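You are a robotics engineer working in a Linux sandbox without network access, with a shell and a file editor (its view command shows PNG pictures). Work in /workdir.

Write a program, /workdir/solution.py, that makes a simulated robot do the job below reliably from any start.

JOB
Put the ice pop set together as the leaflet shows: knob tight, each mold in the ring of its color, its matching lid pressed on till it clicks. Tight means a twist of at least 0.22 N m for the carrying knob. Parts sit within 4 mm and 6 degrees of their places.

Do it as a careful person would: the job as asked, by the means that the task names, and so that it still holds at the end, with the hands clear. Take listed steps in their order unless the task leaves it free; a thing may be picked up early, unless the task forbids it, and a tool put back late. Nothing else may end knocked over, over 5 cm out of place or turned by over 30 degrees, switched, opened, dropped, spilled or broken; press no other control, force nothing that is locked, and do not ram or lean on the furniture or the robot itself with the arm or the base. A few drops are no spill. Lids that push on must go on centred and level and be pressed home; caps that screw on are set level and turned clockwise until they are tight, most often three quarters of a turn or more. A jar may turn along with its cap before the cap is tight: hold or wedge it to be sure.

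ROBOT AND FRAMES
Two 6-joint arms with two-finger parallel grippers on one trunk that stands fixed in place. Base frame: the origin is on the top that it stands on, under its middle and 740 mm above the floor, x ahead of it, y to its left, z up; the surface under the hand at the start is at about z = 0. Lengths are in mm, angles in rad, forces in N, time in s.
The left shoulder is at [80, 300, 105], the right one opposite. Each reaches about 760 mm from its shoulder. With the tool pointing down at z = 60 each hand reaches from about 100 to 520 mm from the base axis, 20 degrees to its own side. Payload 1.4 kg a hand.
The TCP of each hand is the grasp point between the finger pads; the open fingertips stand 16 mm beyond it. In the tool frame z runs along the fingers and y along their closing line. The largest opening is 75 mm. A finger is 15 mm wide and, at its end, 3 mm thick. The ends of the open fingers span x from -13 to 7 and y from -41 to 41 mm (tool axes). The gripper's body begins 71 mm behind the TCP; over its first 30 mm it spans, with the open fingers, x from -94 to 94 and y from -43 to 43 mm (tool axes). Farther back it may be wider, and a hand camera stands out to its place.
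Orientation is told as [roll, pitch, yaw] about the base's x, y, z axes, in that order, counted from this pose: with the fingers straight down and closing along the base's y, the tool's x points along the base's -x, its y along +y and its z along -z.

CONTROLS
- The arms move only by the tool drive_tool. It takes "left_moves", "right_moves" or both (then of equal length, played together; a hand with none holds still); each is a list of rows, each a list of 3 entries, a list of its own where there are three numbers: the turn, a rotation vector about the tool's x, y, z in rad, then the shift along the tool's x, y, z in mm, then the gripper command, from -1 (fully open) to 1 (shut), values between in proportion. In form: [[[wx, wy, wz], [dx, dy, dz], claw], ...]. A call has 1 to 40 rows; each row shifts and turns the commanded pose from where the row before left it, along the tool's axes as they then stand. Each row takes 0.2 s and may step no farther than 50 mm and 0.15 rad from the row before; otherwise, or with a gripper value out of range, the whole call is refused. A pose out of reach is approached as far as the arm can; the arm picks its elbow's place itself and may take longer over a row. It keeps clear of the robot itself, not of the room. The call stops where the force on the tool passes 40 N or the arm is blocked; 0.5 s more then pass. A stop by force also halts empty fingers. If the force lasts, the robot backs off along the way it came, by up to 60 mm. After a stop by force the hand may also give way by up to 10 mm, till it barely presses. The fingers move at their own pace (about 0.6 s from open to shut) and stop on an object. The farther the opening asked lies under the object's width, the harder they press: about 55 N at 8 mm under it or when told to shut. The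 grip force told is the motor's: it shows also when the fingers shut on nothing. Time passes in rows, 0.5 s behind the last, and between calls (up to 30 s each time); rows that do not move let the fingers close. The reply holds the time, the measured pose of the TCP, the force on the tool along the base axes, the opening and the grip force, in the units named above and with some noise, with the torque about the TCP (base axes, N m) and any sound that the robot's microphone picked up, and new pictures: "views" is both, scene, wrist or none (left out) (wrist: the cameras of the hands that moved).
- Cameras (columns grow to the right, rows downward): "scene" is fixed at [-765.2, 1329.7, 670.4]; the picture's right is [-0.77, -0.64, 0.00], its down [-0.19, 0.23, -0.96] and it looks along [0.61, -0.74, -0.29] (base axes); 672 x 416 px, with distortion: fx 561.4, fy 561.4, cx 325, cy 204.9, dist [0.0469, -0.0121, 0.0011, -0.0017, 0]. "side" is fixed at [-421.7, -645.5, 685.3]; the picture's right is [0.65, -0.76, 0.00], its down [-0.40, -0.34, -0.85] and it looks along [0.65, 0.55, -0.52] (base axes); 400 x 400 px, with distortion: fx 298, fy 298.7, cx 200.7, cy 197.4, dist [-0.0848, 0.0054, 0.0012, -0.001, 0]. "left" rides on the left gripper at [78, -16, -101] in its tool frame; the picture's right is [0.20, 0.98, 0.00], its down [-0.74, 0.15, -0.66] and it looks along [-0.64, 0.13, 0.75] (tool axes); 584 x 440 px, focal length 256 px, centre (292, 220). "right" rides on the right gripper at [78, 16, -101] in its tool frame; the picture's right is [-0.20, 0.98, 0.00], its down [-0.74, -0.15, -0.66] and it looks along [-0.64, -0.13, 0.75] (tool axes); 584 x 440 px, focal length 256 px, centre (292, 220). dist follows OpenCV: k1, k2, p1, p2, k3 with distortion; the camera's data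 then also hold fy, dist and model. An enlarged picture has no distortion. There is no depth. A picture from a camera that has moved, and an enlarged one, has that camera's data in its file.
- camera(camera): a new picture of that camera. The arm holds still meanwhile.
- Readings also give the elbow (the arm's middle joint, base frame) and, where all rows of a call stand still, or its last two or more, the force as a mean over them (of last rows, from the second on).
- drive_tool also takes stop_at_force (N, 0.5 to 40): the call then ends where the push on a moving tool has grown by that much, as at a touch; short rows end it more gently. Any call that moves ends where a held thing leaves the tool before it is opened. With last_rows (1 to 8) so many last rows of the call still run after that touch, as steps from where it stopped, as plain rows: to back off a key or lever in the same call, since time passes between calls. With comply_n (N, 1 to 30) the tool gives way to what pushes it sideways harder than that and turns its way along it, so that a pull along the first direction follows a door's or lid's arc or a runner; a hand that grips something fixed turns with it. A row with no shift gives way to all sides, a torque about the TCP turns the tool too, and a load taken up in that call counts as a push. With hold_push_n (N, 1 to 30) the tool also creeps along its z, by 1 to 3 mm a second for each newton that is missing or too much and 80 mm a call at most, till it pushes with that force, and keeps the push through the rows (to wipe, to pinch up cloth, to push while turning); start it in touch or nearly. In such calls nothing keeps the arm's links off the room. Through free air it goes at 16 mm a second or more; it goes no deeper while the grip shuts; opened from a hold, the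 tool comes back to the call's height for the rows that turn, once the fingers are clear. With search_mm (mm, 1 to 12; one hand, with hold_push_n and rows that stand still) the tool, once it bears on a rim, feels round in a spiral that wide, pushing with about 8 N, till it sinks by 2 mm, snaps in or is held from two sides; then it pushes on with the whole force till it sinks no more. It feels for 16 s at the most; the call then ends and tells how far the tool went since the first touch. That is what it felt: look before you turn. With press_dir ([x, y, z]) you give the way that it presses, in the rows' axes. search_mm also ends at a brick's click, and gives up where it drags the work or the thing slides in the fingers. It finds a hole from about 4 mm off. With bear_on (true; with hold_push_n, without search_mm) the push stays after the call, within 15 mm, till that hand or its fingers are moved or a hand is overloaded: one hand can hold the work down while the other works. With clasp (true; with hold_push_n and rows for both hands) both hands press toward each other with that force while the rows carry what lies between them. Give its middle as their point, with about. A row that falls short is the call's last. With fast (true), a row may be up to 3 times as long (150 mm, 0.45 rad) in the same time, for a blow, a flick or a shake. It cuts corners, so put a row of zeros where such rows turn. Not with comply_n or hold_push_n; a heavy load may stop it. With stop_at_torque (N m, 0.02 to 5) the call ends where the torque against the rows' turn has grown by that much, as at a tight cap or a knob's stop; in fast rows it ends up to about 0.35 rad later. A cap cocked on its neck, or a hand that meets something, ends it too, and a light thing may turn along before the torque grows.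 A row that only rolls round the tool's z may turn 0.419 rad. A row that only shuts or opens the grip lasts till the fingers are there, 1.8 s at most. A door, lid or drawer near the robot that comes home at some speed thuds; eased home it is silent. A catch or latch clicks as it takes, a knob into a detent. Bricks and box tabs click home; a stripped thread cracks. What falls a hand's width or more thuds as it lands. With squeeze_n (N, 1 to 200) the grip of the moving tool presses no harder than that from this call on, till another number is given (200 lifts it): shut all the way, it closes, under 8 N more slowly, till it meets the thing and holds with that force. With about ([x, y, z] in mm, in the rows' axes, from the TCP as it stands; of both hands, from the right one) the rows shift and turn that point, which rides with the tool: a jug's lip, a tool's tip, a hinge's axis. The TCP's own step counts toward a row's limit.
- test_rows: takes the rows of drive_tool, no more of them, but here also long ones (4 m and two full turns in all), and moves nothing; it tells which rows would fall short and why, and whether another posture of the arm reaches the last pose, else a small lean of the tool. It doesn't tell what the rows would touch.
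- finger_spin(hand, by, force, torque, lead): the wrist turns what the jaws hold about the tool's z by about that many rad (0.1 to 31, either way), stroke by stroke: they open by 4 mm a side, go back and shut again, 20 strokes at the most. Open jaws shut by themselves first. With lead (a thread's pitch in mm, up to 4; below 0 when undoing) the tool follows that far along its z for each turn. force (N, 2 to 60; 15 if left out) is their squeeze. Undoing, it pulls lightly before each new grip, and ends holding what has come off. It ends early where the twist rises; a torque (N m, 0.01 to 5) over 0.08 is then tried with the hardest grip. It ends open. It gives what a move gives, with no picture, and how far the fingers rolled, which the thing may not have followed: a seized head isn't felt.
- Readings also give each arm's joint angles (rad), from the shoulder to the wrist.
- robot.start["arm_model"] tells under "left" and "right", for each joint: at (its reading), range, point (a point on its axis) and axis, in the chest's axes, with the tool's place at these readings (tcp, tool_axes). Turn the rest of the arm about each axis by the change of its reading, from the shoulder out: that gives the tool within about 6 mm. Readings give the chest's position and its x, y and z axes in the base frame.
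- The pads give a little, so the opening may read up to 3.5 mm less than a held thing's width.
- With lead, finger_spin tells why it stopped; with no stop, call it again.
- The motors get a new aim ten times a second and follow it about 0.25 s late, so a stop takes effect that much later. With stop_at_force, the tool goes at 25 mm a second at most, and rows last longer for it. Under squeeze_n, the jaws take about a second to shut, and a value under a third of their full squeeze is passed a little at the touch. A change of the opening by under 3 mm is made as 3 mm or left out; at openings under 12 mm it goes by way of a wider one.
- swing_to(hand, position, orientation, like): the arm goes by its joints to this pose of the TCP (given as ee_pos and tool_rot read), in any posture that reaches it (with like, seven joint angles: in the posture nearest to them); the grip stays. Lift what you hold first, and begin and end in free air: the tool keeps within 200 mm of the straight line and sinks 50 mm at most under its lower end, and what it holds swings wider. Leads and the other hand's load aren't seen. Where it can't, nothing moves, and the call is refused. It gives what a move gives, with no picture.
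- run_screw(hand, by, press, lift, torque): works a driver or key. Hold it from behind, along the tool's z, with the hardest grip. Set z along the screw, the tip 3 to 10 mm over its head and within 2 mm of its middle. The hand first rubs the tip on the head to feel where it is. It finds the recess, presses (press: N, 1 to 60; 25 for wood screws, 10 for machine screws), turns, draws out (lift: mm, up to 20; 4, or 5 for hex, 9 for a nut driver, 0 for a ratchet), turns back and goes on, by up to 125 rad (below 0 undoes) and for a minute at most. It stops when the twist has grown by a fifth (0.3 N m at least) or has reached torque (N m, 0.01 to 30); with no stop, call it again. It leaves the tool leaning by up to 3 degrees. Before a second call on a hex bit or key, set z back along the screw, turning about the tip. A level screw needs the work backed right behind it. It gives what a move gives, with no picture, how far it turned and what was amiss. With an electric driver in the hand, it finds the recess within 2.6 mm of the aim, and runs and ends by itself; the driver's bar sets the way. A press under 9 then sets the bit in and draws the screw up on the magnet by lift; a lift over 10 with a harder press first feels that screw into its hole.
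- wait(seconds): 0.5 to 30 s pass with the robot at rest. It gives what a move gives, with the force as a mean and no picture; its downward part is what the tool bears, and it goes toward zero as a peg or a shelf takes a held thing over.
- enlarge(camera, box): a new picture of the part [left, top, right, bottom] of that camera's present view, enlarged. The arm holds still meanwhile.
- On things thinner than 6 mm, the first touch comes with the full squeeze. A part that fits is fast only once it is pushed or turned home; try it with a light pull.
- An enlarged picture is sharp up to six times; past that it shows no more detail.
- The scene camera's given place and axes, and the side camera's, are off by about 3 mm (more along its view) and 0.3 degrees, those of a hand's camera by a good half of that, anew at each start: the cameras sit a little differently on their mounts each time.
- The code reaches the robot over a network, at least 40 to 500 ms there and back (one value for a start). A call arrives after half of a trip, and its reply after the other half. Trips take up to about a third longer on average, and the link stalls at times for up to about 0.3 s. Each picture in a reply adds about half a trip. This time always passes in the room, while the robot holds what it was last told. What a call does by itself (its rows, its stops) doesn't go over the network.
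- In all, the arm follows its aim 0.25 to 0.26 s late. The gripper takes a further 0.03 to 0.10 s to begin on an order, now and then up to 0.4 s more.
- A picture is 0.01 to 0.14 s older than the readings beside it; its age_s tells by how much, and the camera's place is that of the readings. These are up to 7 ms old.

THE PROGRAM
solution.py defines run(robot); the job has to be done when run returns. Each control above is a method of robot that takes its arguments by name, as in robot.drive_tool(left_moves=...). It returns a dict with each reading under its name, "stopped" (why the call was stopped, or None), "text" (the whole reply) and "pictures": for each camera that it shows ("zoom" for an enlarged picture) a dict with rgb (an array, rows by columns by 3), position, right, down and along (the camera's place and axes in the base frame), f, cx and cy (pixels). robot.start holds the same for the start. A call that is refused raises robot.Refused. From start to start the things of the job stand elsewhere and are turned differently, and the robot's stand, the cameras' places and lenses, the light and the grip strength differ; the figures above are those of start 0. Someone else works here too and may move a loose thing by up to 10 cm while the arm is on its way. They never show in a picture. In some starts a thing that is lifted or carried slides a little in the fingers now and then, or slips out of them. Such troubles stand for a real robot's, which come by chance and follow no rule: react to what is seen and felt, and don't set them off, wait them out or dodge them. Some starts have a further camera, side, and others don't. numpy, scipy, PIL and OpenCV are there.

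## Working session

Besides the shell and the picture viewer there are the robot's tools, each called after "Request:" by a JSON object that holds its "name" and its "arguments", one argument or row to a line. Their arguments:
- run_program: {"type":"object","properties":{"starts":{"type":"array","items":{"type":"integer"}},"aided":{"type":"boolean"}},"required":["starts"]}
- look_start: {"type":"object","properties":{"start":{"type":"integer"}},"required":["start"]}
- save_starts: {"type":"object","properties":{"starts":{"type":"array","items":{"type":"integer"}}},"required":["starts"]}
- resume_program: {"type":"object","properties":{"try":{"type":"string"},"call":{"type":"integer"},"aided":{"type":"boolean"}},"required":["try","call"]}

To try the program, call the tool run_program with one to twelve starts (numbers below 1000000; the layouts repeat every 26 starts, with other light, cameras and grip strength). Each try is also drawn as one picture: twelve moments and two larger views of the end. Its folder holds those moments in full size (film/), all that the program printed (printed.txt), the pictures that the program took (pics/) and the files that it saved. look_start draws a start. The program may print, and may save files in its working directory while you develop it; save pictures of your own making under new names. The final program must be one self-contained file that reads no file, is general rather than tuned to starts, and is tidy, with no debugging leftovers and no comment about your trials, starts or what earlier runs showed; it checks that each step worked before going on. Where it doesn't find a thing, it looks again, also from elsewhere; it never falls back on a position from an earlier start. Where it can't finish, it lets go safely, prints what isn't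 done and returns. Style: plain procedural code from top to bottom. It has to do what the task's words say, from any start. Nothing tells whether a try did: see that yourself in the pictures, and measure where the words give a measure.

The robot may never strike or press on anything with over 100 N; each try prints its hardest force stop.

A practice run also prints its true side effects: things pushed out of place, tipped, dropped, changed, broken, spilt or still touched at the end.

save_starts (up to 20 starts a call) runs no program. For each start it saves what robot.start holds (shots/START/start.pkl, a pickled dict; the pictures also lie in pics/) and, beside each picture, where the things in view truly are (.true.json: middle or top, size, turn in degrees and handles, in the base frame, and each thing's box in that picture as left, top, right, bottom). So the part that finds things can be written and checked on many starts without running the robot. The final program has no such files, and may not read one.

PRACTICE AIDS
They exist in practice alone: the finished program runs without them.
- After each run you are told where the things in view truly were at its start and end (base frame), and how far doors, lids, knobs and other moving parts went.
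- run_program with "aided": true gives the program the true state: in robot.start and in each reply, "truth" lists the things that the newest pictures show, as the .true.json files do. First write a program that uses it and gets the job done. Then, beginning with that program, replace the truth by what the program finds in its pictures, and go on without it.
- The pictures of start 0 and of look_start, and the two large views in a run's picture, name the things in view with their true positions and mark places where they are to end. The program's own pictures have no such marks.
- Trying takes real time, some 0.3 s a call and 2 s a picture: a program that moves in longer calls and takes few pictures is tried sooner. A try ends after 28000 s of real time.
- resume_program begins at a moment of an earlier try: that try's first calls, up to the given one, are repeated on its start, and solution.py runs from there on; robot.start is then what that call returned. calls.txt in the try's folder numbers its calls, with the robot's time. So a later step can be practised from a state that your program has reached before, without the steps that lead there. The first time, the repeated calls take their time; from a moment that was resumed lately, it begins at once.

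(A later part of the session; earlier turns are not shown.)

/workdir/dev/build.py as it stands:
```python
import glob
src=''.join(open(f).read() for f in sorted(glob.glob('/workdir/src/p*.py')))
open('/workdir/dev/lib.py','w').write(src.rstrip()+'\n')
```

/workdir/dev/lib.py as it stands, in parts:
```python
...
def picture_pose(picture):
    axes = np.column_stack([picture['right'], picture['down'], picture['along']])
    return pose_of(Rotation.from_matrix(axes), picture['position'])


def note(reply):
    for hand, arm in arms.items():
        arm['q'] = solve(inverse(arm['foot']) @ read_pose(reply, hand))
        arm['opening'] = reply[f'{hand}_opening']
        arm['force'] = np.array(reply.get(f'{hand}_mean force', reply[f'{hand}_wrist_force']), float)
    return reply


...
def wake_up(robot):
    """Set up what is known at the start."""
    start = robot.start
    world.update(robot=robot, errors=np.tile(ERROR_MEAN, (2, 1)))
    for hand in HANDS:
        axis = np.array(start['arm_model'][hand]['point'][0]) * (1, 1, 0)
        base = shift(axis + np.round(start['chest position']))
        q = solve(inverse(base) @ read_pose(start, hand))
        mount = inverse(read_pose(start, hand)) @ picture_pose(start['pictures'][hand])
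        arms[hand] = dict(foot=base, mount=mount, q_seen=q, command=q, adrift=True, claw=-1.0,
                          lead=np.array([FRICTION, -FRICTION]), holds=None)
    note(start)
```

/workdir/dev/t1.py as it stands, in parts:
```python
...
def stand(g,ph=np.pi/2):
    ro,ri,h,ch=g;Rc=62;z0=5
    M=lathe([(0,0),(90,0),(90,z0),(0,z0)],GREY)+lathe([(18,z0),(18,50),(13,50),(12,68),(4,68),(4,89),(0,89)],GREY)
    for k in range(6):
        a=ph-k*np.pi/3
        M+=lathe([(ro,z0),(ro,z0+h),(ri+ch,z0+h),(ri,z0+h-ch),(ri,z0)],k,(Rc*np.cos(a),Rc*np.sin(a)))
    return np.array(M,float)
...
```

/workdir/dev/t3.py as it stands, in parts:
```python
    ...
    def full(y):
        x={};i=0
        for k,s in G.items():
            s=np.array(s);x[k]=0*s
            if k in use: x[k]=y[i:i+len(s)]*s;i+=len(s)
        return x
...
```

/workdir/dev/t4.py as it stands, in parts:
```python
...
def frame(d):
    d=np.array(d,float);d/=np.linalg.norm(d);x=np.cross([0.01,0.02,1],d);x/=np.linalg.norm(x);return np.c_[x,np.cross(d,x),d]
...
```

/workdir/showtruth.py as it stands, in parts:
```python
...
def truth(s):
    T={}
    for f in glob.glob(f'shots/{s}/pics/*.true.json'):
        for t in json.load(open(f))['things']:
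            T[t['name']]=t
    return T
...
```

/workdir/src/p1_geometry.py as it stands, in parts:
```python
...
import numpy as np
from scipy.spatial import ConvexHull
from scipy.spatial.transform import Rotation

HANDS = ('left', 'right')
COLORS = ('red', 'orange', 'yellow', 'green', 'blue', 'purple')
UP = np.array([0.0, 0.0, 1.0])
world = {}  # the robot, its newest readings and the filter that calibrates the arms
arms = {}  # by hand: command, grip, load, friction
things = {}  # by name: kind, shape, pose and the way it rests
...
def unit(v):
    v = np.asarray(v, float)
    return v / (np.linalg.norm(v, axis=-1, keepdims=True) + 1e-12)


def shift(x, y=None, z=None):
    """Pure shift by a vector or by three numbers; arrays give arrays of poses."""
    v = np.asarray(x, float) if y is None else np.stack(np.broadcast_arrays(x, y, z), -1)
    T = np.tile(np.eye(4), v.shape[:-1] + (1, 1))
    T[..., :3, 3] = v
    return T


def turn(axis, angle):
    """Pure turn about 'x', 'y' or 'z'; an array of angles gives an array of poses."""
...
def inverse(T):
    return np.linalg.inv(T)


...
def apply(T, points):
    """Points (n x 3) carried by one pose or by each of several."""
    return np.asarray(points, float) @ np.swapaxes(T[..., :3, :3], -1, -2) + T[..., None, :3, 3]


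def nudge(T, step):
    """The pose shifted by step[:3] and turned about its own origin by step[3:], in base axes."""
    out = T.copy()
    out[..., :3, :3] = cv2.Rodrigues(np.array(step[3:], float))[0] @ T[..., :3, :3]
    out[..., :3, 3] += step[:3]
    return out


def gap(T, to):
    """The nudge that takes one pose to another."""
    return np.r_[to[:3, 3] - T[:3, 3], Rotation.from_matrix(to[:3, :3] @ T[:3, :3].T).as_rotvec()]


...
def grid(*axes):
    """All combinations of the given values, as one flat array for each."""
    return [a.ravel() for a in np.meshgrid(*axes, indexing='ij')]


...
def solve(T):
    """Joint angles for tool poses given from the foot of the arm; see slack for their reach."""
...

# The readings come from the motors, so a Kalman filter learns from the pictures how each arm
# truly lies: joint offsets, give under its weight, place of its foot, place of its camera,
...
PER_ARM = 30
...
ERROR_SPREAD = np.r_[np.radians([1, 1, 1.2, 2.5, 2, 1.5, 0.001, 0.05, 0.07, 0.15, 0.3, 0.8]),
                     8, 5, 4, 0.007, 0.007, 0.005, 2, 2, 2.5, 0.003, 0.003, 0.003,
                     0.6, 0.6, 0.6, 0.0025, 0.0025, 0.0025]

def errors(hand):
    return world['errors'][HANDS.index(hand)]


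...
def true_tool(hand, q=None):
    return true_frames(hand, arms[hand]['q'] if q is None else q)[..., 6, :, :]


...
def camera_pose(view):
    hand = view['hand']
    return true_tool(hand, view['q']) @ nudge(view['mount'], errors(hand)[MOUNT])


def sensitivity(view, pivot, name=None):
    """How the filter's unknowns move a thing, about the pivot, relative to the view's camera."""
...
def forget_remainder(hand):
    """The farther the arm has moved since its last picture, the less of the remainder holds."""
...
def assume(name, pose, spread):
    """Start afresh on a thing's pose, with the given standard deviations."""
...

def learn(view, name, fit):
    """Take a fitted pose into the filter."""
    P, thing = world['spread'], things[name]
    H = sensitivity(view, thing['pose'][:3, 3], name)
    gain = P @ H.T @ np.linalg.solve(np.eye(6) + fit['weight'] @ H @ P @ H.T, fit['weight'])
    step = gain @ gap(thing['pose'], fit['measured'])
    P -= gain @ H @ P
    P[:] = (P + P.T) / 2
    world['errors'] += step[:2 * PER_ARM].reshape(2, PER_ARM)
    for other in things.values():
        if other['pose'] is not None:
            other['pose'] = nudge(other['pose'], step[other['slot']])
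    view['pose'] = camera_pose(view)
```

View /workdir/v/m.png

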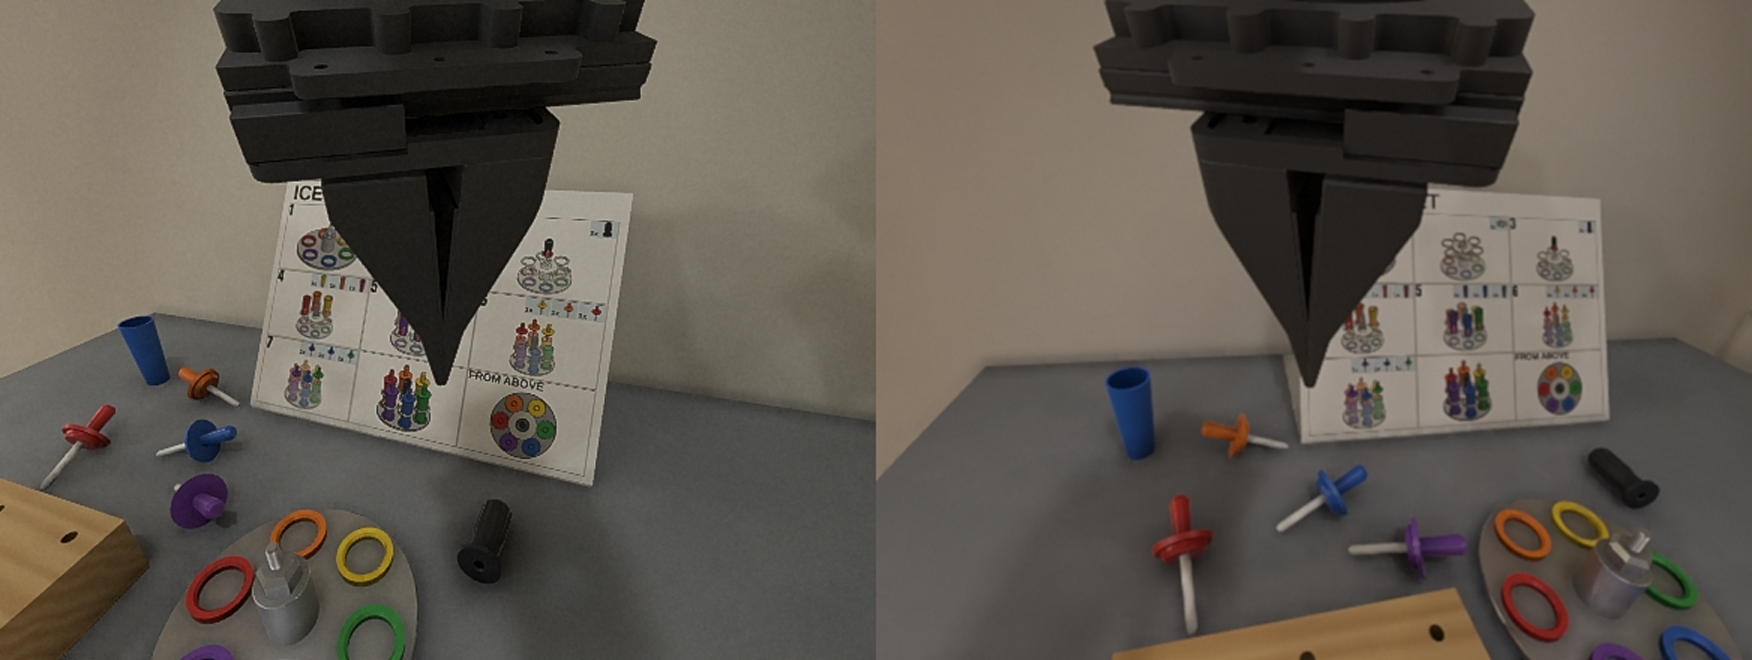

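```bash
cd /workdir && cat > src/p2_shapes.py <<'EOF'
# ---------------------------------------------------------------- shapes

WOOD, WHITE, BLACK, PLAIN = 6, 7, 8, 9  # paints after the six colors; PLAIN has no outline
RING_CIRCLE = 62.0
PLATE_TOP, CARRIER_SEAT, STUD_TOP = 5.0, 52.0, 89.0
MOLD_HEIGHT, LID_SHOULDER = 95.0, 57.0

# The two things with corners, as their lowest and highest corner.
BOXES = {'holder': np.array([(-62, -105, 0), (62, 105, 58)], float),
         'leaflet': np.array([(0, -210, 0), (3, 210, 322)], float)}

# Room that a round thing takes, as drums (r, z0, z1) about its axis.
DRUMS = {'stand': [(90, 0, 12), (18, 0, 69), (4, 0, STUD_TOP)],
         'carrier': [(87, 0, 5), (19, 0, 18)],
         'knob': [(18, 0, 4), (13.7, 0, 60)],
         'mold': [(16.3, 0, 35), (18, 35, 65), (19.5, 65, MOLD_HEIGHT)],
         'lid': [(3.7, 0, 50), (16.6, 50, 57), (23.8, 57, 60.3), (8, 60, 96)]}

# Ways to rest: height of the origin, tilt of the axis and the turns worth trying (degrees).
ROUND = range(0, 360, 15)
RESTS = {'stand': [(0, 0, range(0, 360, 8))],
         'holder': [(0, 0, range(0, 180, 6))],
         'leaflet': [(0, 35, range(-20, 21, 4))],
         'carrier': [(0, 0, range(0, 60, 6))],
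         'knob': [(18, 94, ROUND), (0, 0, [0])],
         'mold': [(0, 0, [0]), (14.2, 86.8, ROUND)],
         'lid': [(2.6, 71.3, ROUND), (46.5, 116, ROUND), (8, 0, [0])]}

# Sections (z, x0, x1, thickness) of a finger, and the palm's corners, in tool axes.
FINGER = np.array([(16, -8, 7, 3), (0, -16, 7, 7), (-25, -34, 7, 14), (-45, -54, 7, 21),
                   (-66, -92, 8, 30)], float)
PALM = np.array([(-94, -45, -95), (10, 45, -62)], float)


def rest_pose(height, tilt, yaw):
    return turn('z', np.radians(yaw)) @ shift(0, 0, height) @ turn('y', np.radians(tilt))


def ring_place(i):
    """Place of the ring of the i-th color on the stand."""
    return turn('z', -i * np.pi / 3) @ shift(RING_CIRCLE, 0, 0)


def circle(r, z, count=8, at=(0, 0)):
    a = np.arange(count) * 2 * np.pi / count
    return np.c_[at[0] + r * np.cos(a), at[1] + r * np.sin(a), np.full(count, float(z))]


def corners(box):
    return np.column_stack(grid(*np.transpose(box)))


def finger_corners(side, opening):
    return np.array([(x, side * (opening / 2 + y), z) for z, x0, x1, thick in FINGER
                     for x in (x0, x1) for y in (0, thick)])


def lathe(profile, paint, at=(0, 0)):
    """Faces (x, y, r0, z0, r1, z1, paint) of a profile of (r, z) points turned about an axis."""
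    return [(at[0], at[1], *a, *b, paint) for a, b in zip(profile, profile[1:])]


def faces_of(kind, paint):
    faces = []
    if kind == 'stand':
        faces = lathe([(0, 0), (90, 0), (90, PLATE_TOP), (18, PLATE_TOP), (18, CARRIER_SEAT),
                       (13, CARRIER_SEAT), (12, 69), (4, 69), (4, STUD_TOP), (0, STUD_TOP)], PLAIN)
        ring = [(22.3, 0), (22.3, 6.9), (18.2, 6.9), (16.05, 4.75), (16.05, 0)]
        for i in range(6):
            faces += lathe([(r, z + PLATE_TOP) for r, z in ring], i, ring_place(i)[:2, 3])
    elif kind == 'carrier':
        faces = lathe([(19, 4.9), (19, 18), (12.5, 18), (12.5, 0), (39, 0), (39, 4.9)], PLAIN)
        faces += lathe([(39, 4.9), (19, 4.9)], WHITE)
        for i in range(6):
            at = ring_place(i)[:2, 3]
            faces += lathe([(19.6, 4), (19.6, 0), (25.6, 0), (25.6, 5)], PLAIN, at)
            faces += lathe([(25.6, 5), (20.6, 5), (19.6, 4)], WHITE, at)
    elif kind == 'knob':
        faces = lathe([(0, 0), (18, 0), (18, 3.8), (11.8, 3.8), (11.8, 20), (13.7, 28.7),
                       (13.7, 58), (11.7, 60), (0, 60)], BLACK)
    elif kind == 'mold':
        faces = lathe([(0, 0), (13, 0), (14.25, 1.2), (19.5, MOLD_HEIGHT), (17.5, MOLD_HEIGHT),
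                       (12.5, 3), (0, 3)], paint)
    elif kind == 'lid':
        faces = lathe([(0, 0), (2.2, 0), (3.7, 3), (3.7, 50)], WHITE)
        faces += lathe([(3.7, 50), (15.3, 50), (16.6, 52), (16.6, LID_SHOULDER), (22.8, LID_SHOULDER),
                        (23.8, 60.3), (6.4, 60.3), (8, 92.5), (5.9, 96), (0, 96)], paint)
    return np.array(faces, float).reshape(-1, 7)


def probes_of(kind, paint):
    """Groups (points, paint, weight) on and beside a thing, for the rough search."""
    rings = [ring_place(i)[:2, 3] for i in range(6)]
    if kind == 'stand':
        return [group for i, at in enumerate(rings) for group in
                ((circle(19, 11, 6, at), i, 0.25), (circle(0, 5, 1, at), i, -0.12))]
    if kind == 'carrier':
        gaps = apply(turn('z', np.pi / 6), circle(72, 5, 6))
        return [(np.vstack([circle(22.6, 5, 6, at) for at in rings] + [circle(30, 5, 6)]), paint, 1),
                (np.vstack([circle(RING_CIRCLE, 5, 6), circle(97, 5, 6), gaps]), paint, -1)]
    if kind == 'holder':
        inner, outer = (np.column_stack(grid([-x, x], [-y, -y / 2, 0, y / 2, y], [54]))
                        for x, y in ((54, 97), (80, 125)))
        return [(np.vstack([inner, inner * (1, 1, 0.1)]), paint, 1), (outer, paint, -0.6)]
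    if kind == 'leaflet':
        inner, outer = (np.vstack([np.column_stack(grid([0], np.linspace(-y, y, 10), [z])),
                                   np.column_stack(grid([0], [-y, y], [40, 80, 130, 200]))])
                        for y, z in ((197, 14), (228, -16)))
        return [(inner, paint, 1), (outer, paint, -1)]
    if kind == 'knob':
        return [(np.vstack([circle(14, 2, 6), circle(9, 28, 6), circle(10, 55, 6)]), paint, 1),
                (np.vstack([circle(27, -4), circle(24, 30), circle(22, 68)]), paint, -1)]
    if kind == 'mold':
        return [(np.vstack([circle(11, 4, 6), circle(13, 48, 6), circle(16, 91, 6)]), paint, 1),
                (np.vstack([circle(24, 0, 6), circle(30, 98, 6)]), paint, -0.4)]
    stick = np.array([(0, 0, z) for z in (6, 16, 26)], float)
    return [(circle(20, 59), paint, 0.5), (stick + (0, 0, 65), paint, 0.4), (circle(33, 59, 6), paint, -0.3),
            (stick, WHITE, 0.25), (circle(12, 14, 4), WHITE, -0.25)]


def list_things():
    kinds = [('stand', 'stand', PLAIN), ('holder', 'holder', WOOD), ('leaflet', 'leaflet', WHITE),
             ('carrier', 'carrier', WHITE), ('knob', 'knob', BLACK)]
    kinds += [(f'{color} {kind}', kind, i) for kind in ('mold', 'lid') for i, color in enumerate(COLORS)]
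    for number, (name, kind, paint) in enumerate(kinds):
        first = 2 * PER_ARM + 6 * number
        things[name] = dict(kind=kind, paint=paint, faces=faces_of(kind, paint), pose=None,
                            slot=slice(first, first + 6), placed=False)
    world['spread'] = np.diag(np.r_[ERROR_SPREAD, ERROR_SPREAD, np.ones(6 * len(things))] ** 2)


def known(*but):
    return [name for name, thing in things.items() if thing['pose'] is not None and name not in but]


def hull_points(name, pose=None):
    """Points that span a thing, in the base frame."""
    thing = things[name]
    if thing['kind'] in BOXES:
        points = corners(BOXES[thing['kind']])
    else:
        points = np.vstack([circle(r, z) for r, *ends in DRUMS[thing['kind']] for z in ends])
    return apply(thing['pose'] if pose is None else pose, points)


EOF
python - <<'EOF'
s=open('/workdir/src/p1_geometry.py').read()
i=s.index('def learn(')
s=s[:i]+'''def learn(view, name, fit):
    """Take a fit into the filter."""
    P = world['spread']
    H = sensitivity(view, things[name]['pose'][:3, 3], name)
    gain = P @ H.T @ inverse(np.eye(6) + fit['weight'] @ (H @ P @ H.T + FIT_FLOOR))
    step = gain @ fit['pull']
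    P -= gain @ fit['weight'] @ H @ P
    P[:] = (P + P.T) / 2
    world['errors'] += step[:2 * PER_ARM].reshape(2, PER_ARM)
    for thing in things.values():
        if thing['pose'] is not None:
            thing['pose'] = nudge(thing['pose'], step[thing['slot']])
    view['pose'] = camera_pose(view)


'''
s=s.replace('''

def errors(hand):''','''FIT_FLOOR = np.diag([0.3, 0.3, 0.3, 0.002, 0.002, 0.002]) ** 2


def errors(hand):''')
s=s.replace("from scipy.spatial import ConvexHull\n","")
open('/workdir/src/p1_geometry.py','w').write(s)
s=open('/workdir/src/p3_motion.py').read()
s=s.replace("    note(start)\n","    note(start)\n    list_things()\n")
open('/workdir/src/p3_motion.py','w').write(s)
EOF
cat > src/p4_vision.py <<'EOF'
# ---------------------------------------------------------------- pictures

# For the six colors and wood: hue and its tolerance (degrees), and the least saturation.
HUES = np.array([(0, 16, 0.3), (25, 11, 0.55), (48, 14, 0.5), (124, 40, 0.25), (216, 30, 0.3),
                 (278, 35, 0.25), (33, 16, 0.25)], np.float32)


def view_of(hand, picture):
    """A picture with its camera's true place and a mask of what the gripper leaves free."""
    arm = arms[hand]
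    arm['q'] = solve(inverse(arm['foot']) @ picture_pose(picture) @ inverse(arm['mount']))
    forget_remainder(hand)
    view = dict(hand=hand, q=arm['q'], mount=arm['mount'], image=picture['rgb'].astype(np.float32),
                f=picture['f'], centre=np.array([picture['cx'], picture['cy']]) - 0.5)
    view['pose'] = camera_pose(view)
    fingers = [finger_corners(side, arm['opening']) for side in (1, -1)]
    solids = [corners(PALM)] + [finger[k:k + 8] for finger in fingers for k in (0, 4, 8, 12)]
    hidden = silhouette(view, [apply(true_tool(hand), solid) for solid in solids], 0.016 * view['f'])
    view['free'] = hidden == 0
    return view


def photograph(hand, points=None):
    """A view from the hand's camera, enlarged round the points if there are any."""
    robot, arm = world['robot'], arms[hand]
    if points is None:
        return view_of(hand, robot.camera(camera=hand)['pictures'][hand])
    lens = robot.start['pictures'][hand]
    size = np.array(lens['rgb'].shape[1::-1], float)
    whole = dict(pose=camera_pose(dict(arm, hand=hand)), f=lens['f'], centre=size / 2)
    uv = np.clip(project(whole, points)[0], 0, size)
    half = size / 2 * np.clip(((np.ptp(uv, axis=0) + 36) / size).max(), 0.25, 1)
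    middle = np.clip((uv.min(0) + uv.max(0)) / 2, half, size - half)
    reply = robot.enlarge(camera=hand, box=np.r_[middle - half, middle + half].tolist())
    return view_of(hand, reply['pictures']['zoom'])


def project(view, points):
    """Pixels and depths of points."""
    local = apply(inverse(view['pose']), points)
    return local[..., :2] / np.maximum(local[..., 2:], 5) * view['f'] + view['centre'], local[..., 2]


def silhouette(view, solids, margin):
    """Mask of convex solids, each given by points, widened by some pixels."""
    mask = np.zeros(view['image'].shape[:2], np.uint8)
    for points in solids:
        uv, depth = project(view, points)
        if depth.min() > 5:
            hull = cv2.convexHull(np.round(uv).astype(np.int32))
            cv2.fillConvexPoly(mask, hull, 1)
            cv2.polylines(mask, [hull], True, 1, int(2 * margin) + 1)
    return mask


def in_sight(view, uv, depth):
    height, width = view['free'].shape
    inside = (depth > 20) & (uv > 4).all(-1) & (uv < (width - 5, height - 5)).all(-1)
    column, row = np.where(inside, uv.T, 0).astype(int)
    return inside & view['free'][row, column]


def likeness(pixels, paint):
    """How much pixels look like a paint: 0 to 1 for hues, a log of brightness for white and black."""
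    hue, saturation, _ = np.moveaxis(cv2.cvtColor(pixels, cv2.COLOR_RGB2HSV), -1, 0)
    wanted, tolerance, least = np.moveaxis(HUES[np.minimum(paint, WOOD)], -1, 0)
    off = np.abs((hue - wanted + 180) % 360 - 180)
    colored = np.clip(1.5 - off / tolerance, 0, 1) * np.clip((saturation - least) / 0.2, 0, 1)
    bright = 1.5 * np.log(pixels.mean(-1) + 8)
    return np.where(paint == WHITE, bright, np.where(paint == BLACK, -bright, colored))


# ---------------------------------------------------------------- fitting outlines

def cast(view, uv, name, pose):
    """Depth and paint of a thing along the rays through these pixels."""
    thing, local = things[name], inverse(pose) @ view['pose']
    origin = local[:3, 3]
    rays = np.c_[(uv - view['centre']) / view['f'], np.ones(len(uv))] @ local[:3, :3].T + 1e-9
    if thing['kind'] in BOXES:
        ends = (BOXES[thing['kind']] - origin)[:, None] / rays
        enter, leave = ends.min(0).max(-1), ends.max(0).min(-1)
        return np.where((enter < leave) & (enter > 0), enter, np.inf), np.full(len(uv), thing['paint'])
    dx, dy, dz = rays.T[..., None]
    x, y, r0, z0, r1, z1, paint = thing['faces'].T
    ox, oy, flat = origin[0] - x, origin[1] - y, z0 == z1
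    slope = (r1 - r0) / np.where(flat, 1, z1 - z0)
    r = r0 + slope * (origin[2] - z0)
    a, b = dx * dx + dy * dy - (slope * dz) ** 2, ox * dx + oy * dy - slope * dz * r
    square = b * b - a * (ox * ox + oy * oy - r * r)
    root = np.sqrt(np.abs(square))
    depth = (z0 - origin[2]) / dz
    off = np.hypot(ox + depth * dx, oy + depth * dy)
    depth = np.where(flat & ((off - r0) * (off - r1) <= 0) & (depth > 0), depth, np.inf)
    for hit in ((root - b) / a, (-root - b) / a):
        z = origin[2] + hit * dz
        valid = ~flat & (square > 0) & ((z - z0) * (z - z1) <= 0) & (hit > 0)
        depth = np.where(valid, np.minimum(depth, hit), depth)
    return depth.min(1), paint[depth.argmin(1)]


def edge_points(thing, eye, step):
    """Points, tangents and paints along every edge that may be part of a thing's outline."""
    pieces = []
    if thing['kind'] in BOXES:
        ends = corners(BOXES[thing['kind']])
        for i, j in zip(*np.nonzero(np.triu((ends[:, None] != ends).sum(-1) == 1))):
            points = np.linspace(ends[i], ends[j], int(np.linalg.norm(ends[j] - ends[i]) / step) + 2)
            pieces.append((points[1:-1], ends[j] - ends[i], thing['paint']))
    faces = thing['faces'][thing['faces'][:, 6] != PLAIN]
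    for x, y, r, z, paint in np.unique(np.r_[faces[:, [0, 1, 2, 3, 6]], faces[:, [0, 1, 4, 5, 6]]], axis=0):
        if r > 0:
            points = circle(r, z, max(8, int(2 * np.pi * r / step)), (x, y))
            pieces.append((points, np.cross(UP, points - (x, y, z)), paint))
    for x, y, r0, z0, r1, z1, paint in faces[np.abs(faces[:, 5] - faces[:, 3]) > step]:
        cosine = (r0 + (r1 - r0) / (z1 - z0) * (eye[2] - z0)) / np.hypot(eye[0] - x, eye[1] - y)
        for side in (1, -1) if abs(cosine) < 1 else ():
            a = np.arctan2(eye[1] - y, eye[0] - x) + side * np.arccos(cosine)
            low, high = (np.array([x + r * np.cos(a), y + r * np.sin(a), z]) for r, z in ((r0, z0), (r1, z1)))
            points = np.linspace(low, high, int(abs(z1 - z0) / step) + 2)
            pieces.append((points[1:-1], high - low, paint))
    return (np.vstack([points for points, _, _ in pieces]),
            np.vstack([np.broadcast_to(along, points.shape) for points, along, _ in pieces]),
            np.concatenate([np.full(len(points), int(paint)) for points, _, paint in pieces]))


def outline(view, name, pose, others):
    """Visible points of a thing's outline, their outward normals and paints, and their share of it."""
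    eye = (inverse(pose) @ view['pose'])[:3, 3]
    step = max(3 * np.linalg.norm(eye) / view['f'], np.ptp(hull_points(name, pose), axis=0).max() / 45)
    points, tangents, paints = edge_points(things[name], eye, step)
    points = apply(pose, points)
    uv, depth = project(view, points)
    along = project(view, points + 1e-3 * unit(tangents) @ pose[:3, :3].T)[0] - uv
    normals = unit(1e3 * along[:, ::-1] * (1, -1))
    aside = 0.12 * view['f'] / np.maximum(depth, 5)[:, None] * normals
    sides = [cast(view, uv + way * aside, name, pose) for way in (-1, 1)]
    on = [(paint == paints) & (np.abs(hit - depth) < 4) for hit, paint in sides]
    off = [np.isinf(hit) | ((paint != paints) & (hit > depth - 2)) for hit, paint in sides]
    normals[on[1] & off[0]] *= -1
    keep = np.flatnonzero((on[0] & off[1]) | (on[1] & off[0]))
    whole = max(len(keep), 1)
    keep = keep[in_sight(view, uv[keep], depth[keep])]
    for other in others:
        hit, paint = cast(view, uv[keep] + 2 * normals[keep], other, things[other]['pose'])
        keep = keep[np.isinf(hit) | ((hit > depth[keep] - 1) & (paint != paints[keep]))]
    return points[keep], normals[keep], paints[keep], len(keep) / whole


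def seek_edges(view, uv, normals, paints, reach):
    """How far along each normal the paint ends (pixels), and whether it does."""
    along = np.arange(-reach - 3, reach + 3.01, 0.5)
    where = (uv[:, None] + along[:, None] * normals[:, None]).astype(np.float32)
    pixels = cv2.remap(view['image'], where, None, cv2.INTER_LINEAR, borderMode=cv2.BORDER_REPLICATE)
    like = likeness(pixels, paints[:, None])
    drop = (like[:, :-12] + like[:, 2:-10] + like[:, 4:-8] - like[:, 8:-4] - like[:, 10:-2] - like[:, 12:]) / 3
    row = np.arange(len(uv))
    best = (drop * np.exp(-0.5 * (along[6:-6] / (reach + 1)) ** 2)).argmax(1)
    found = drop[row, best] > 0.3
    near = pixels[row[:, None], best[:, None] + np.arange(13)]
    profile = (near * unit(near[:, 2] - near[:, 10])[:, None]).sum(-1)
    slope = np.maximum(profile[:, :-2] - profile[:, 2:], 0)
    peak = slope[:, 2:-2].argmax(1)
    mass = slope[row[:, None], peak[:, None] + np.arange(5)]
    mass = np.maximum(mass - 0.3 * mass[:, 2:3], 0) + 1e-6
    return along[best + peak + 3] + 0.5 * mass @ np.arange(-2, 3) / mass.sum(1), found


def overlapping(view, name, pose):
    """The known things that may hide part of this one."""
    def bounds(points):
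        uv, depth = project(view, points)
        return uv.min(0) - 15, uv.max(0) + 15, depth.max()
    low, high, _ = bounds(hull_points(name, pose))
    boxes = {other: bounds(hull_points(other)) for other in known(name)}
    return [other for other, (a, b, depth) in boxes.items() if depth > 20 and (a < high).all() and (b > low).all()]


def fit_outline(view, name, start, spread):
    """Fit a thing's outline to the picture, from a pose with this covariance.

    Gives the pose, how well it fits, and what the picture says about it (weight, pull).
    """
    others, pose = overlapping(view, name, start), start
    prior = np.zeros((7, 7))
    prior[:6, :6] = inverse(spread + FIT_FLOOR)
    scale = view['f'] / np.linalg.norm(start[:3, 3] - view['pose'][:3, 3])
    prior[6, 6] = (0.25 + 0.1 * scale) ** -2  # all edges may seem a little too far out or in
    first = float(np.clip(2 * scale * np.sqrt(np.trace(spread[:3, :3])), 5, 7 + view['f'] / 45))
    for reach in np.round([first, 0.7 * first, 0.45 * first + 1, 3, 2, 2]):
        points, normals, paints, shown = outline(view, name, pose, others)
        if len(points) < 15:
            return dict(pose=pose, good=0.0, shown=shown, count=0)
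        uv, depth = project(view, points)
        miss, found = seek_edges(view, uv, normals, paints, reach)
        slant = -((uv - view['centre']) * normals).sum(1)
        push = np.c_[normals * view['f'], slant] / depth[:, None] @ view['pose'][:3, :3].T
        J = np.c_[push, np.cross(points - pose[:3, 3], push), np.ones(len(push))]
        come, step = np.r_[gap(start, pose), 0], np.zeros(7)
        for width in np.maximum(reach * np.array([0.7, 0.4, 0.25, 0.2]), 0.6):
            w = found / (1 + ((miss - J @ step) / width) ** 2) ** 2 * min(1, 60 / len(J)) / width ** 2
            weight, pull = J.T @ (J * w[:, None]), J.T @ (w * miss)
            step = np.linalg.solve(weight + prior, pull - prior @ come)
        pose = nudge(pose, step[:6])
    fits = found & (np.abs(miss - J @ step) < 0.7 + 0.15 * scale)
    pull = pull + weight @ come
    bias = weight[:6, 6] / (weight[6, 6] + prior[6, 6])
    moved = gap(start, pose)
    return dict(pose=pose, good=fits.mean(), shown=shown, count=fits.sum(), odd=moved @ prior[:6, :6] @ moved,
                weight=weight[:6, :6] - np.outer(bias, weight[6, :6]), pull=pull[:6] - bias * pull[6])


# ---------------------------------------------------------------- finding things

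CELL = 5.0
ON_TABLE = np.array([12, 12, 0.5, 0.008, 0.008, 0.25])
LEANING = np.array([12, 12, 1.5, 0.08, 0.08, 0.25])


def paint_map(view, paint):
    """Likeness to a paint all over the picture; white and black count by contrast."""
    if paint not in view.setdefault('maps', {}):
        like, free = likeness(view['image'], np.array(paint)), view['free'].astype(np.float32)
        if paint in (WHITE, BLACK):
            like = like - cv2.blur(like * free, (121, 121)) / (cv2.blur(free, (121, 121)) + 1e-3)
            like = np.clip(like, -1, 1) * (cv2.cvtColor(view['image'], cv2.COLOR_RGB2HSV)[..., 1] < 0.5)
        view['maps'][paint] = cv2.GaussianBlur((like * free).astype(np.float32), (0, 0), 1.2)
    return view['maps'][paint]


def search(view, name, low, high):
    """Resting poses between two corners of the table that look like the thing, the best first."""
    thing, layers = things[name], {}
    probes = probes_of(thing['kind'], thing['paint'])
    pad = int(max(np.linalg.norm(points, axis=1).max() for points, _, _ in probes) / CELL) + 2
    size = ((np.array(high) - low) / CELL).astype(int) + 1
    twins = [hull_points(other) for other in known(name) if things[other]['paint'] == thing['paint'] < WOOD]
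    unexplained = silhouette(view, twins, 2) == 0
    cells = np.array(grid(*(low[k] + CELL * np.arange(-pad, size[k] + pad) for k in (0, 1)))).T

    def layer(paint, level):
        if (paint, level) not in layers:
            uv = project(view, np.c_[cells, np.full(len(cells), 6.0 * level)])[0].astype(np.float32)
            layers[paint, level] = cv2.remap(paint_map(view, paint) * unexplained,
                                             uv.reshape(*(size + 2 * pad), 2), None, cv2.INTER_LINEAR)
        return layers[paint, level]

    found = []
    for height, tilt, yaws in RESTS[thing['kind']]:
        scores = np.zeros((len(yaws), *size), np.float32)
        for score, yaw in zip(scores, yaws):
            for points, paint, weight in probes:
                steps = apply(rest_pose(height, tilt, yaw), points) / (CELL, CELL, 6) + (pad, pad, 0)
                for i, j, level in np.round(steps).astype(int).tolist():
                    score += np.float32(weight / len(points)) * layer(paint, level)[i:i + size[0], j:j + size[1]]
        for rank in range(3):
            k, i, j = np.unravel_index(scores.argmax(), scores.shape)
            pose = shift(low[0] + CELL * i, low[1] + CELL * j, 0) @ rest_pose(height, tilt, yaws[k])
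            found.append((scores[k, i, j], pose))
            scores[:, max(i - 5, 0):i + 6, max(j - 5, 0):j + 7] = 0
    found.sort(key=lambda pair: -pair[0])
    return [pose for score, pose in found[:5] if score > max(0.35, 0.7 * found[0][0])]


def rest_spread(name, pose):
    """How little a resting thing's pose is known before its outline is fitted."""
    leans = things[name]['kind'] == 'leaflet' or (things[name]['kind'] == 'lid' and pose[2, 2] > 0.9)
    return LEANING if leans else ON_TABLE


def convincing(fit, least=0.7, shown=0.55):
    return fit['good'] >= least and fit['shown'] >= shown and fit['count'] >= 20 and fit['odd'] < 40


def spread_in(view, name, pose, own=None):
    """Covariance of a thing's pose relative to the camera; own is its spread if it is new."""
    H = sensitivity(view, pose[:3, 3], name if own is None else None)
    return H @ world['spread'] @ H.T + (0 if own is None else np.diag(own ** 2))


def discover(view, name, low=(-20, -850), high=(720, 850)):
    """Look for a thing anywhere in a part of the table. True if it is found."""
    best = None
    for pose in search(view, name, low, high):
        fit = fit_outline(view, name, pose, spread_in(view, name, pose, rest_spread(name, pose)))
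        if convincing(fit) and (best is None or fit['good'] > best[1]['good']):
            best = pose, fit
    if best:
        assume(name, best[0], rest_spread(name, best[0]))
        learn(view, name, best[1])
    return best is not None


def confirm(view, name, least=0.65, shown=0.3):
    """Refine a known thing's pose. True if it is there, False if not, None if it can't be told."""
    pose = things[name]['pose']
    fit = fit_outline(view, name, pose, spread_in(view, name, pose))
    if convincing(fit, least, shown):
        learn(view, name, fit)
        return True
    return False if fit['shown'] > 0.6 and fit['good'] < 0.45 else None


EOF
cat > dev/dv.py <<'EOF'
import sys,pickle,time,re;sys.path.insert(0,'/workdir/dev')
import lib
from lib import *
np.set_printoptions(precision=2,suppress=True,linewidth=200)
class Fake:
    def __init__(s,start): s.start=start
def true_name(n): return {'stand':'ice pop stand','holder':'lid holder','leaflet':'ice pop leaflet','carrier':'mold carrier','knob':'carrying knob'}.get(n) or n.replace(' ',' ice pop ')
MID={'stand':44.5,'holder':29,'leaflet':161,'carrier':9,'knob':30,'mold':47.5,'lid':48}
def centre(n,pose=None): return apply(things[n]['pose'] if pose is None else pose,[[0,0,MID[things[n]['kind']]]])[0]
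def overlay(view,names=None,poses={},sc=1.5,rot=True):
    im=cv2.resize(np.clip(255*(view['image'][...,::-1]/255)**.7,0,255).astype(np.uint8),None,fx=sc,fy=sc,interpolation=cv2.INTER_CUBIC)
    cs,_=cv2.findContours(cv2.resize((~view['free']).astype(np.uint8),im.shape[1::-1]),cv2.RETR_LIST,cv2.CHAIN_APPROX_SIMPLE);cv2.drawContours(im,cs,-1,(0,0,255),1)
    for n in (known() if names is None else names):
        T=poses.get(n,things[n]['pose']);X=outline(view,n,T,overlapping(view,n,T))[0]
        for p in project(view,X)[0]: cv2.circle(im,tuple(np.round(((p+.5)*sc-.5)*16).astype(int)),12,(255,255,0),-1,cv2.LINE_AA,4)
    return im[::-1,::-1].copy() if rot else im
def sheet(ims,cols,f='/workdir/v/m.png'):
    ims=list(ims)+[ims[0]*0]*(-len(ims)%cols)
    cv2.imwrite(f,np.vstack([np.hstack(ims[i:i+cols]) for i in range(0,len(ims),cols)]))
def compare(s):
    sys.path.insert(0,'/workdir');import os;d=os.getcwd();os.chdir('/workdir')
    from showtruth import truth
    T=truth(s);os.chdir(d)
    for n in things:
        t=T.get(true_name(n))
        if things[n]['pose'] is None: print('  MISSING',n,t and t['centre']);continue
        P=things[n]['pose'];print(f'  {n:12s}',centre(n),'err',t and centre(n)-t['centre'],'tilt %.1f'%np.degrees(np.arccos(P[2,2])),t and t['tilt'],'sd',np.sqrt(np.diag(world['spread'])[things[n]['slot']])[:2])
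EOF
cat > dev/t8.py <<'EOF'
from dv import *
s=int(sys.argv[1]);L=pickle.load(open(f'/workdir/runs/011_start{s}/log.pkl','rb'))
wake_up(Fake(L[0][1]));ims=[]
for k in (5,6,4,13,14,12,15,2,10,9):
    h,p,A=L[k+1]
    for x in HANDS: arms[x].update(A[x])
    v=view_of(h,p);t=time.time();out=[]
    for n in things:
        if things[n]['pose'] is not None: r=confirm(v,n);out+=[f'{n}:{r}'] if r is not None else []
    t1=time.time()
    for n in things:
        if things[n]['pose'] is None and discover(v,n): out.append('NEW '+n)
    print(k,h,'%.1f %.1f'%(t1-t,time.time()-t1),out);ims.append(overlay(v,sc=1))
compare(s);sheet(ims[:9],3)
EOF
python dev/build.py && cd dev && python t8.py 8
```

```text
5 left 0.0 2.2 ['NEW stand', 'NEW holder', 'NEW carrier', 'NEW knob', 'NEW orange mold', 'NEW green mold', 'NEW blue mold', 'NEW purple mold', 'NEW red lid', 'NEW orange lid', 'NEW yellow lid', 'NEW green lid']
6 left 0.1 0.5 ['holder:True', 'blue mold:True', 'red lid:True', 'orange lid:True', 'NEW red mold', 'NEW blue lid']
4 left 0.2 0.4 ['stand:True', 'holder:True', 'knob:True', 'yellow lid:True', 'blue lid:True', 'NEW yellow mold']
13 right 0.2 0.2 ['stand:True', 'holder:True', 'carrier:True', 'knob:True', 'red mold:True', 'red lid:True', 'yellow lid:True', 'green lid:True']
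14 right 0.2 0.2 ['stand:True', 'carrier:True', 'knob:True', 'orange mold:True', 'green mold:True', 'purple mold:True']
12 right 0.2 0.2 ['stand:True', 'holder:True', 'blue mold:True', 'red lid:True', 'orange lid:True', 'green lid:True', 'blue lid:True', 'NEW purple lid']
15 right 0.1 0.0 ['orange mold:True', 'green mold:True', 'purple mold:True']
2 left 0.2 0.1 ['stand:True', 'holder:True', 'knob:True', 'blue mold:True', 'red lid:True', 'orange lid:True', 'blue lid:True', 'purple lid:True', 'NEW leaflet']
10 right 0.2 0.0 ['stand:True', 'holder:True', 'leaflet:True', 'knob:True', 'blue mold:True', 'red lid:True', 'orange lid:True', 'blue lid:True', 'purple lid:True']
9 right 0.1 0.0 ['leaflet:True', 'green mold:True', 'purple mold:True']
  stand        [343.24 -66.99  48.31] err [-3.76  3.01  3.31] tilt 0.2 0 sd [2.62 2.38]
  holder       [282.06 178.56  28.86] err [-4.94  3.56 -0.14] tilt 0.1 0 sd [2.85 2.29]
  leaflet      [618.36 -72.01 141.16] err None tilt 29.7 None sd [2.84 3.  ]
  carrier      [ 256.46 -292.73    8.82] err [-3.54  2.27 -0.18] tilt 0.2 0 sd [3.11 2.29]
  knob         [ 441.64 -191.26   14.94] err [-3.36  3.74 -1.06] tilt 94.5 94 sd [2.83 2.54]
  red mold     [203.67 382.96  47.59] err [-6.33  2.96 -0.41] tilt 0.1 0 sd [3.57 2.35]
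  orange mold  [ 272.51 -457.98   47.5 ] err [-2.49  2.02 -0.5 ] tilt 0.5 0 sd [3.77 2.35]
  yellow mold  [ 20.77 132.76  16.82] err [-5.23  2.76 -0.18] tilt 86.8 87 sd [2.89 2.58]
  green mold   [ 441.47 -531.3    47.01] err [-2.53  3.7  -0.99] tilt 0.3 0 sd [4.11 2.73]
  blue mold    [555.3  313.4   46.86] err [-5.7   4.4  -1.14] tilt 0.2 0 sd [3.32 3.07]
  purple mold  [ 360.96 -505.64   47.11] err [-3.04  3.36 -0.89] tilt 0.7 0 sd [4.   2.49]
  red lid      [416.79 255.37  17.56] err [-5.21  4.37 -0.44] tilt 71.6 71 sd [3.06 2.46]
  orange lid   [542.95 202.1   18.11] err [-5.05  4.1   0.11] tilt 71.1 71 sd [2.83 3.  ]
  yellow lid   [127.38  70.88  17.65] err [-4.62  2.88 -0.35] tilt 71.4 71 sd [2.7  2.41]
  green lid    [119.14 -75.3   17.54] err [-4.86  2.7  -0.46] tilt 71.2 71 sd [2.61 2.4 ]
  blue lid     [455.12 136.4   17.66] err [-4.88  4.4  -0.34] tilt 71.5 71 sd [2.87 2.64]
  purple lid   [399.13  77.49  17.39] err [-3.87  3.49 -0.61] tilt 71.6 71 sd [2.74 2.56]
```

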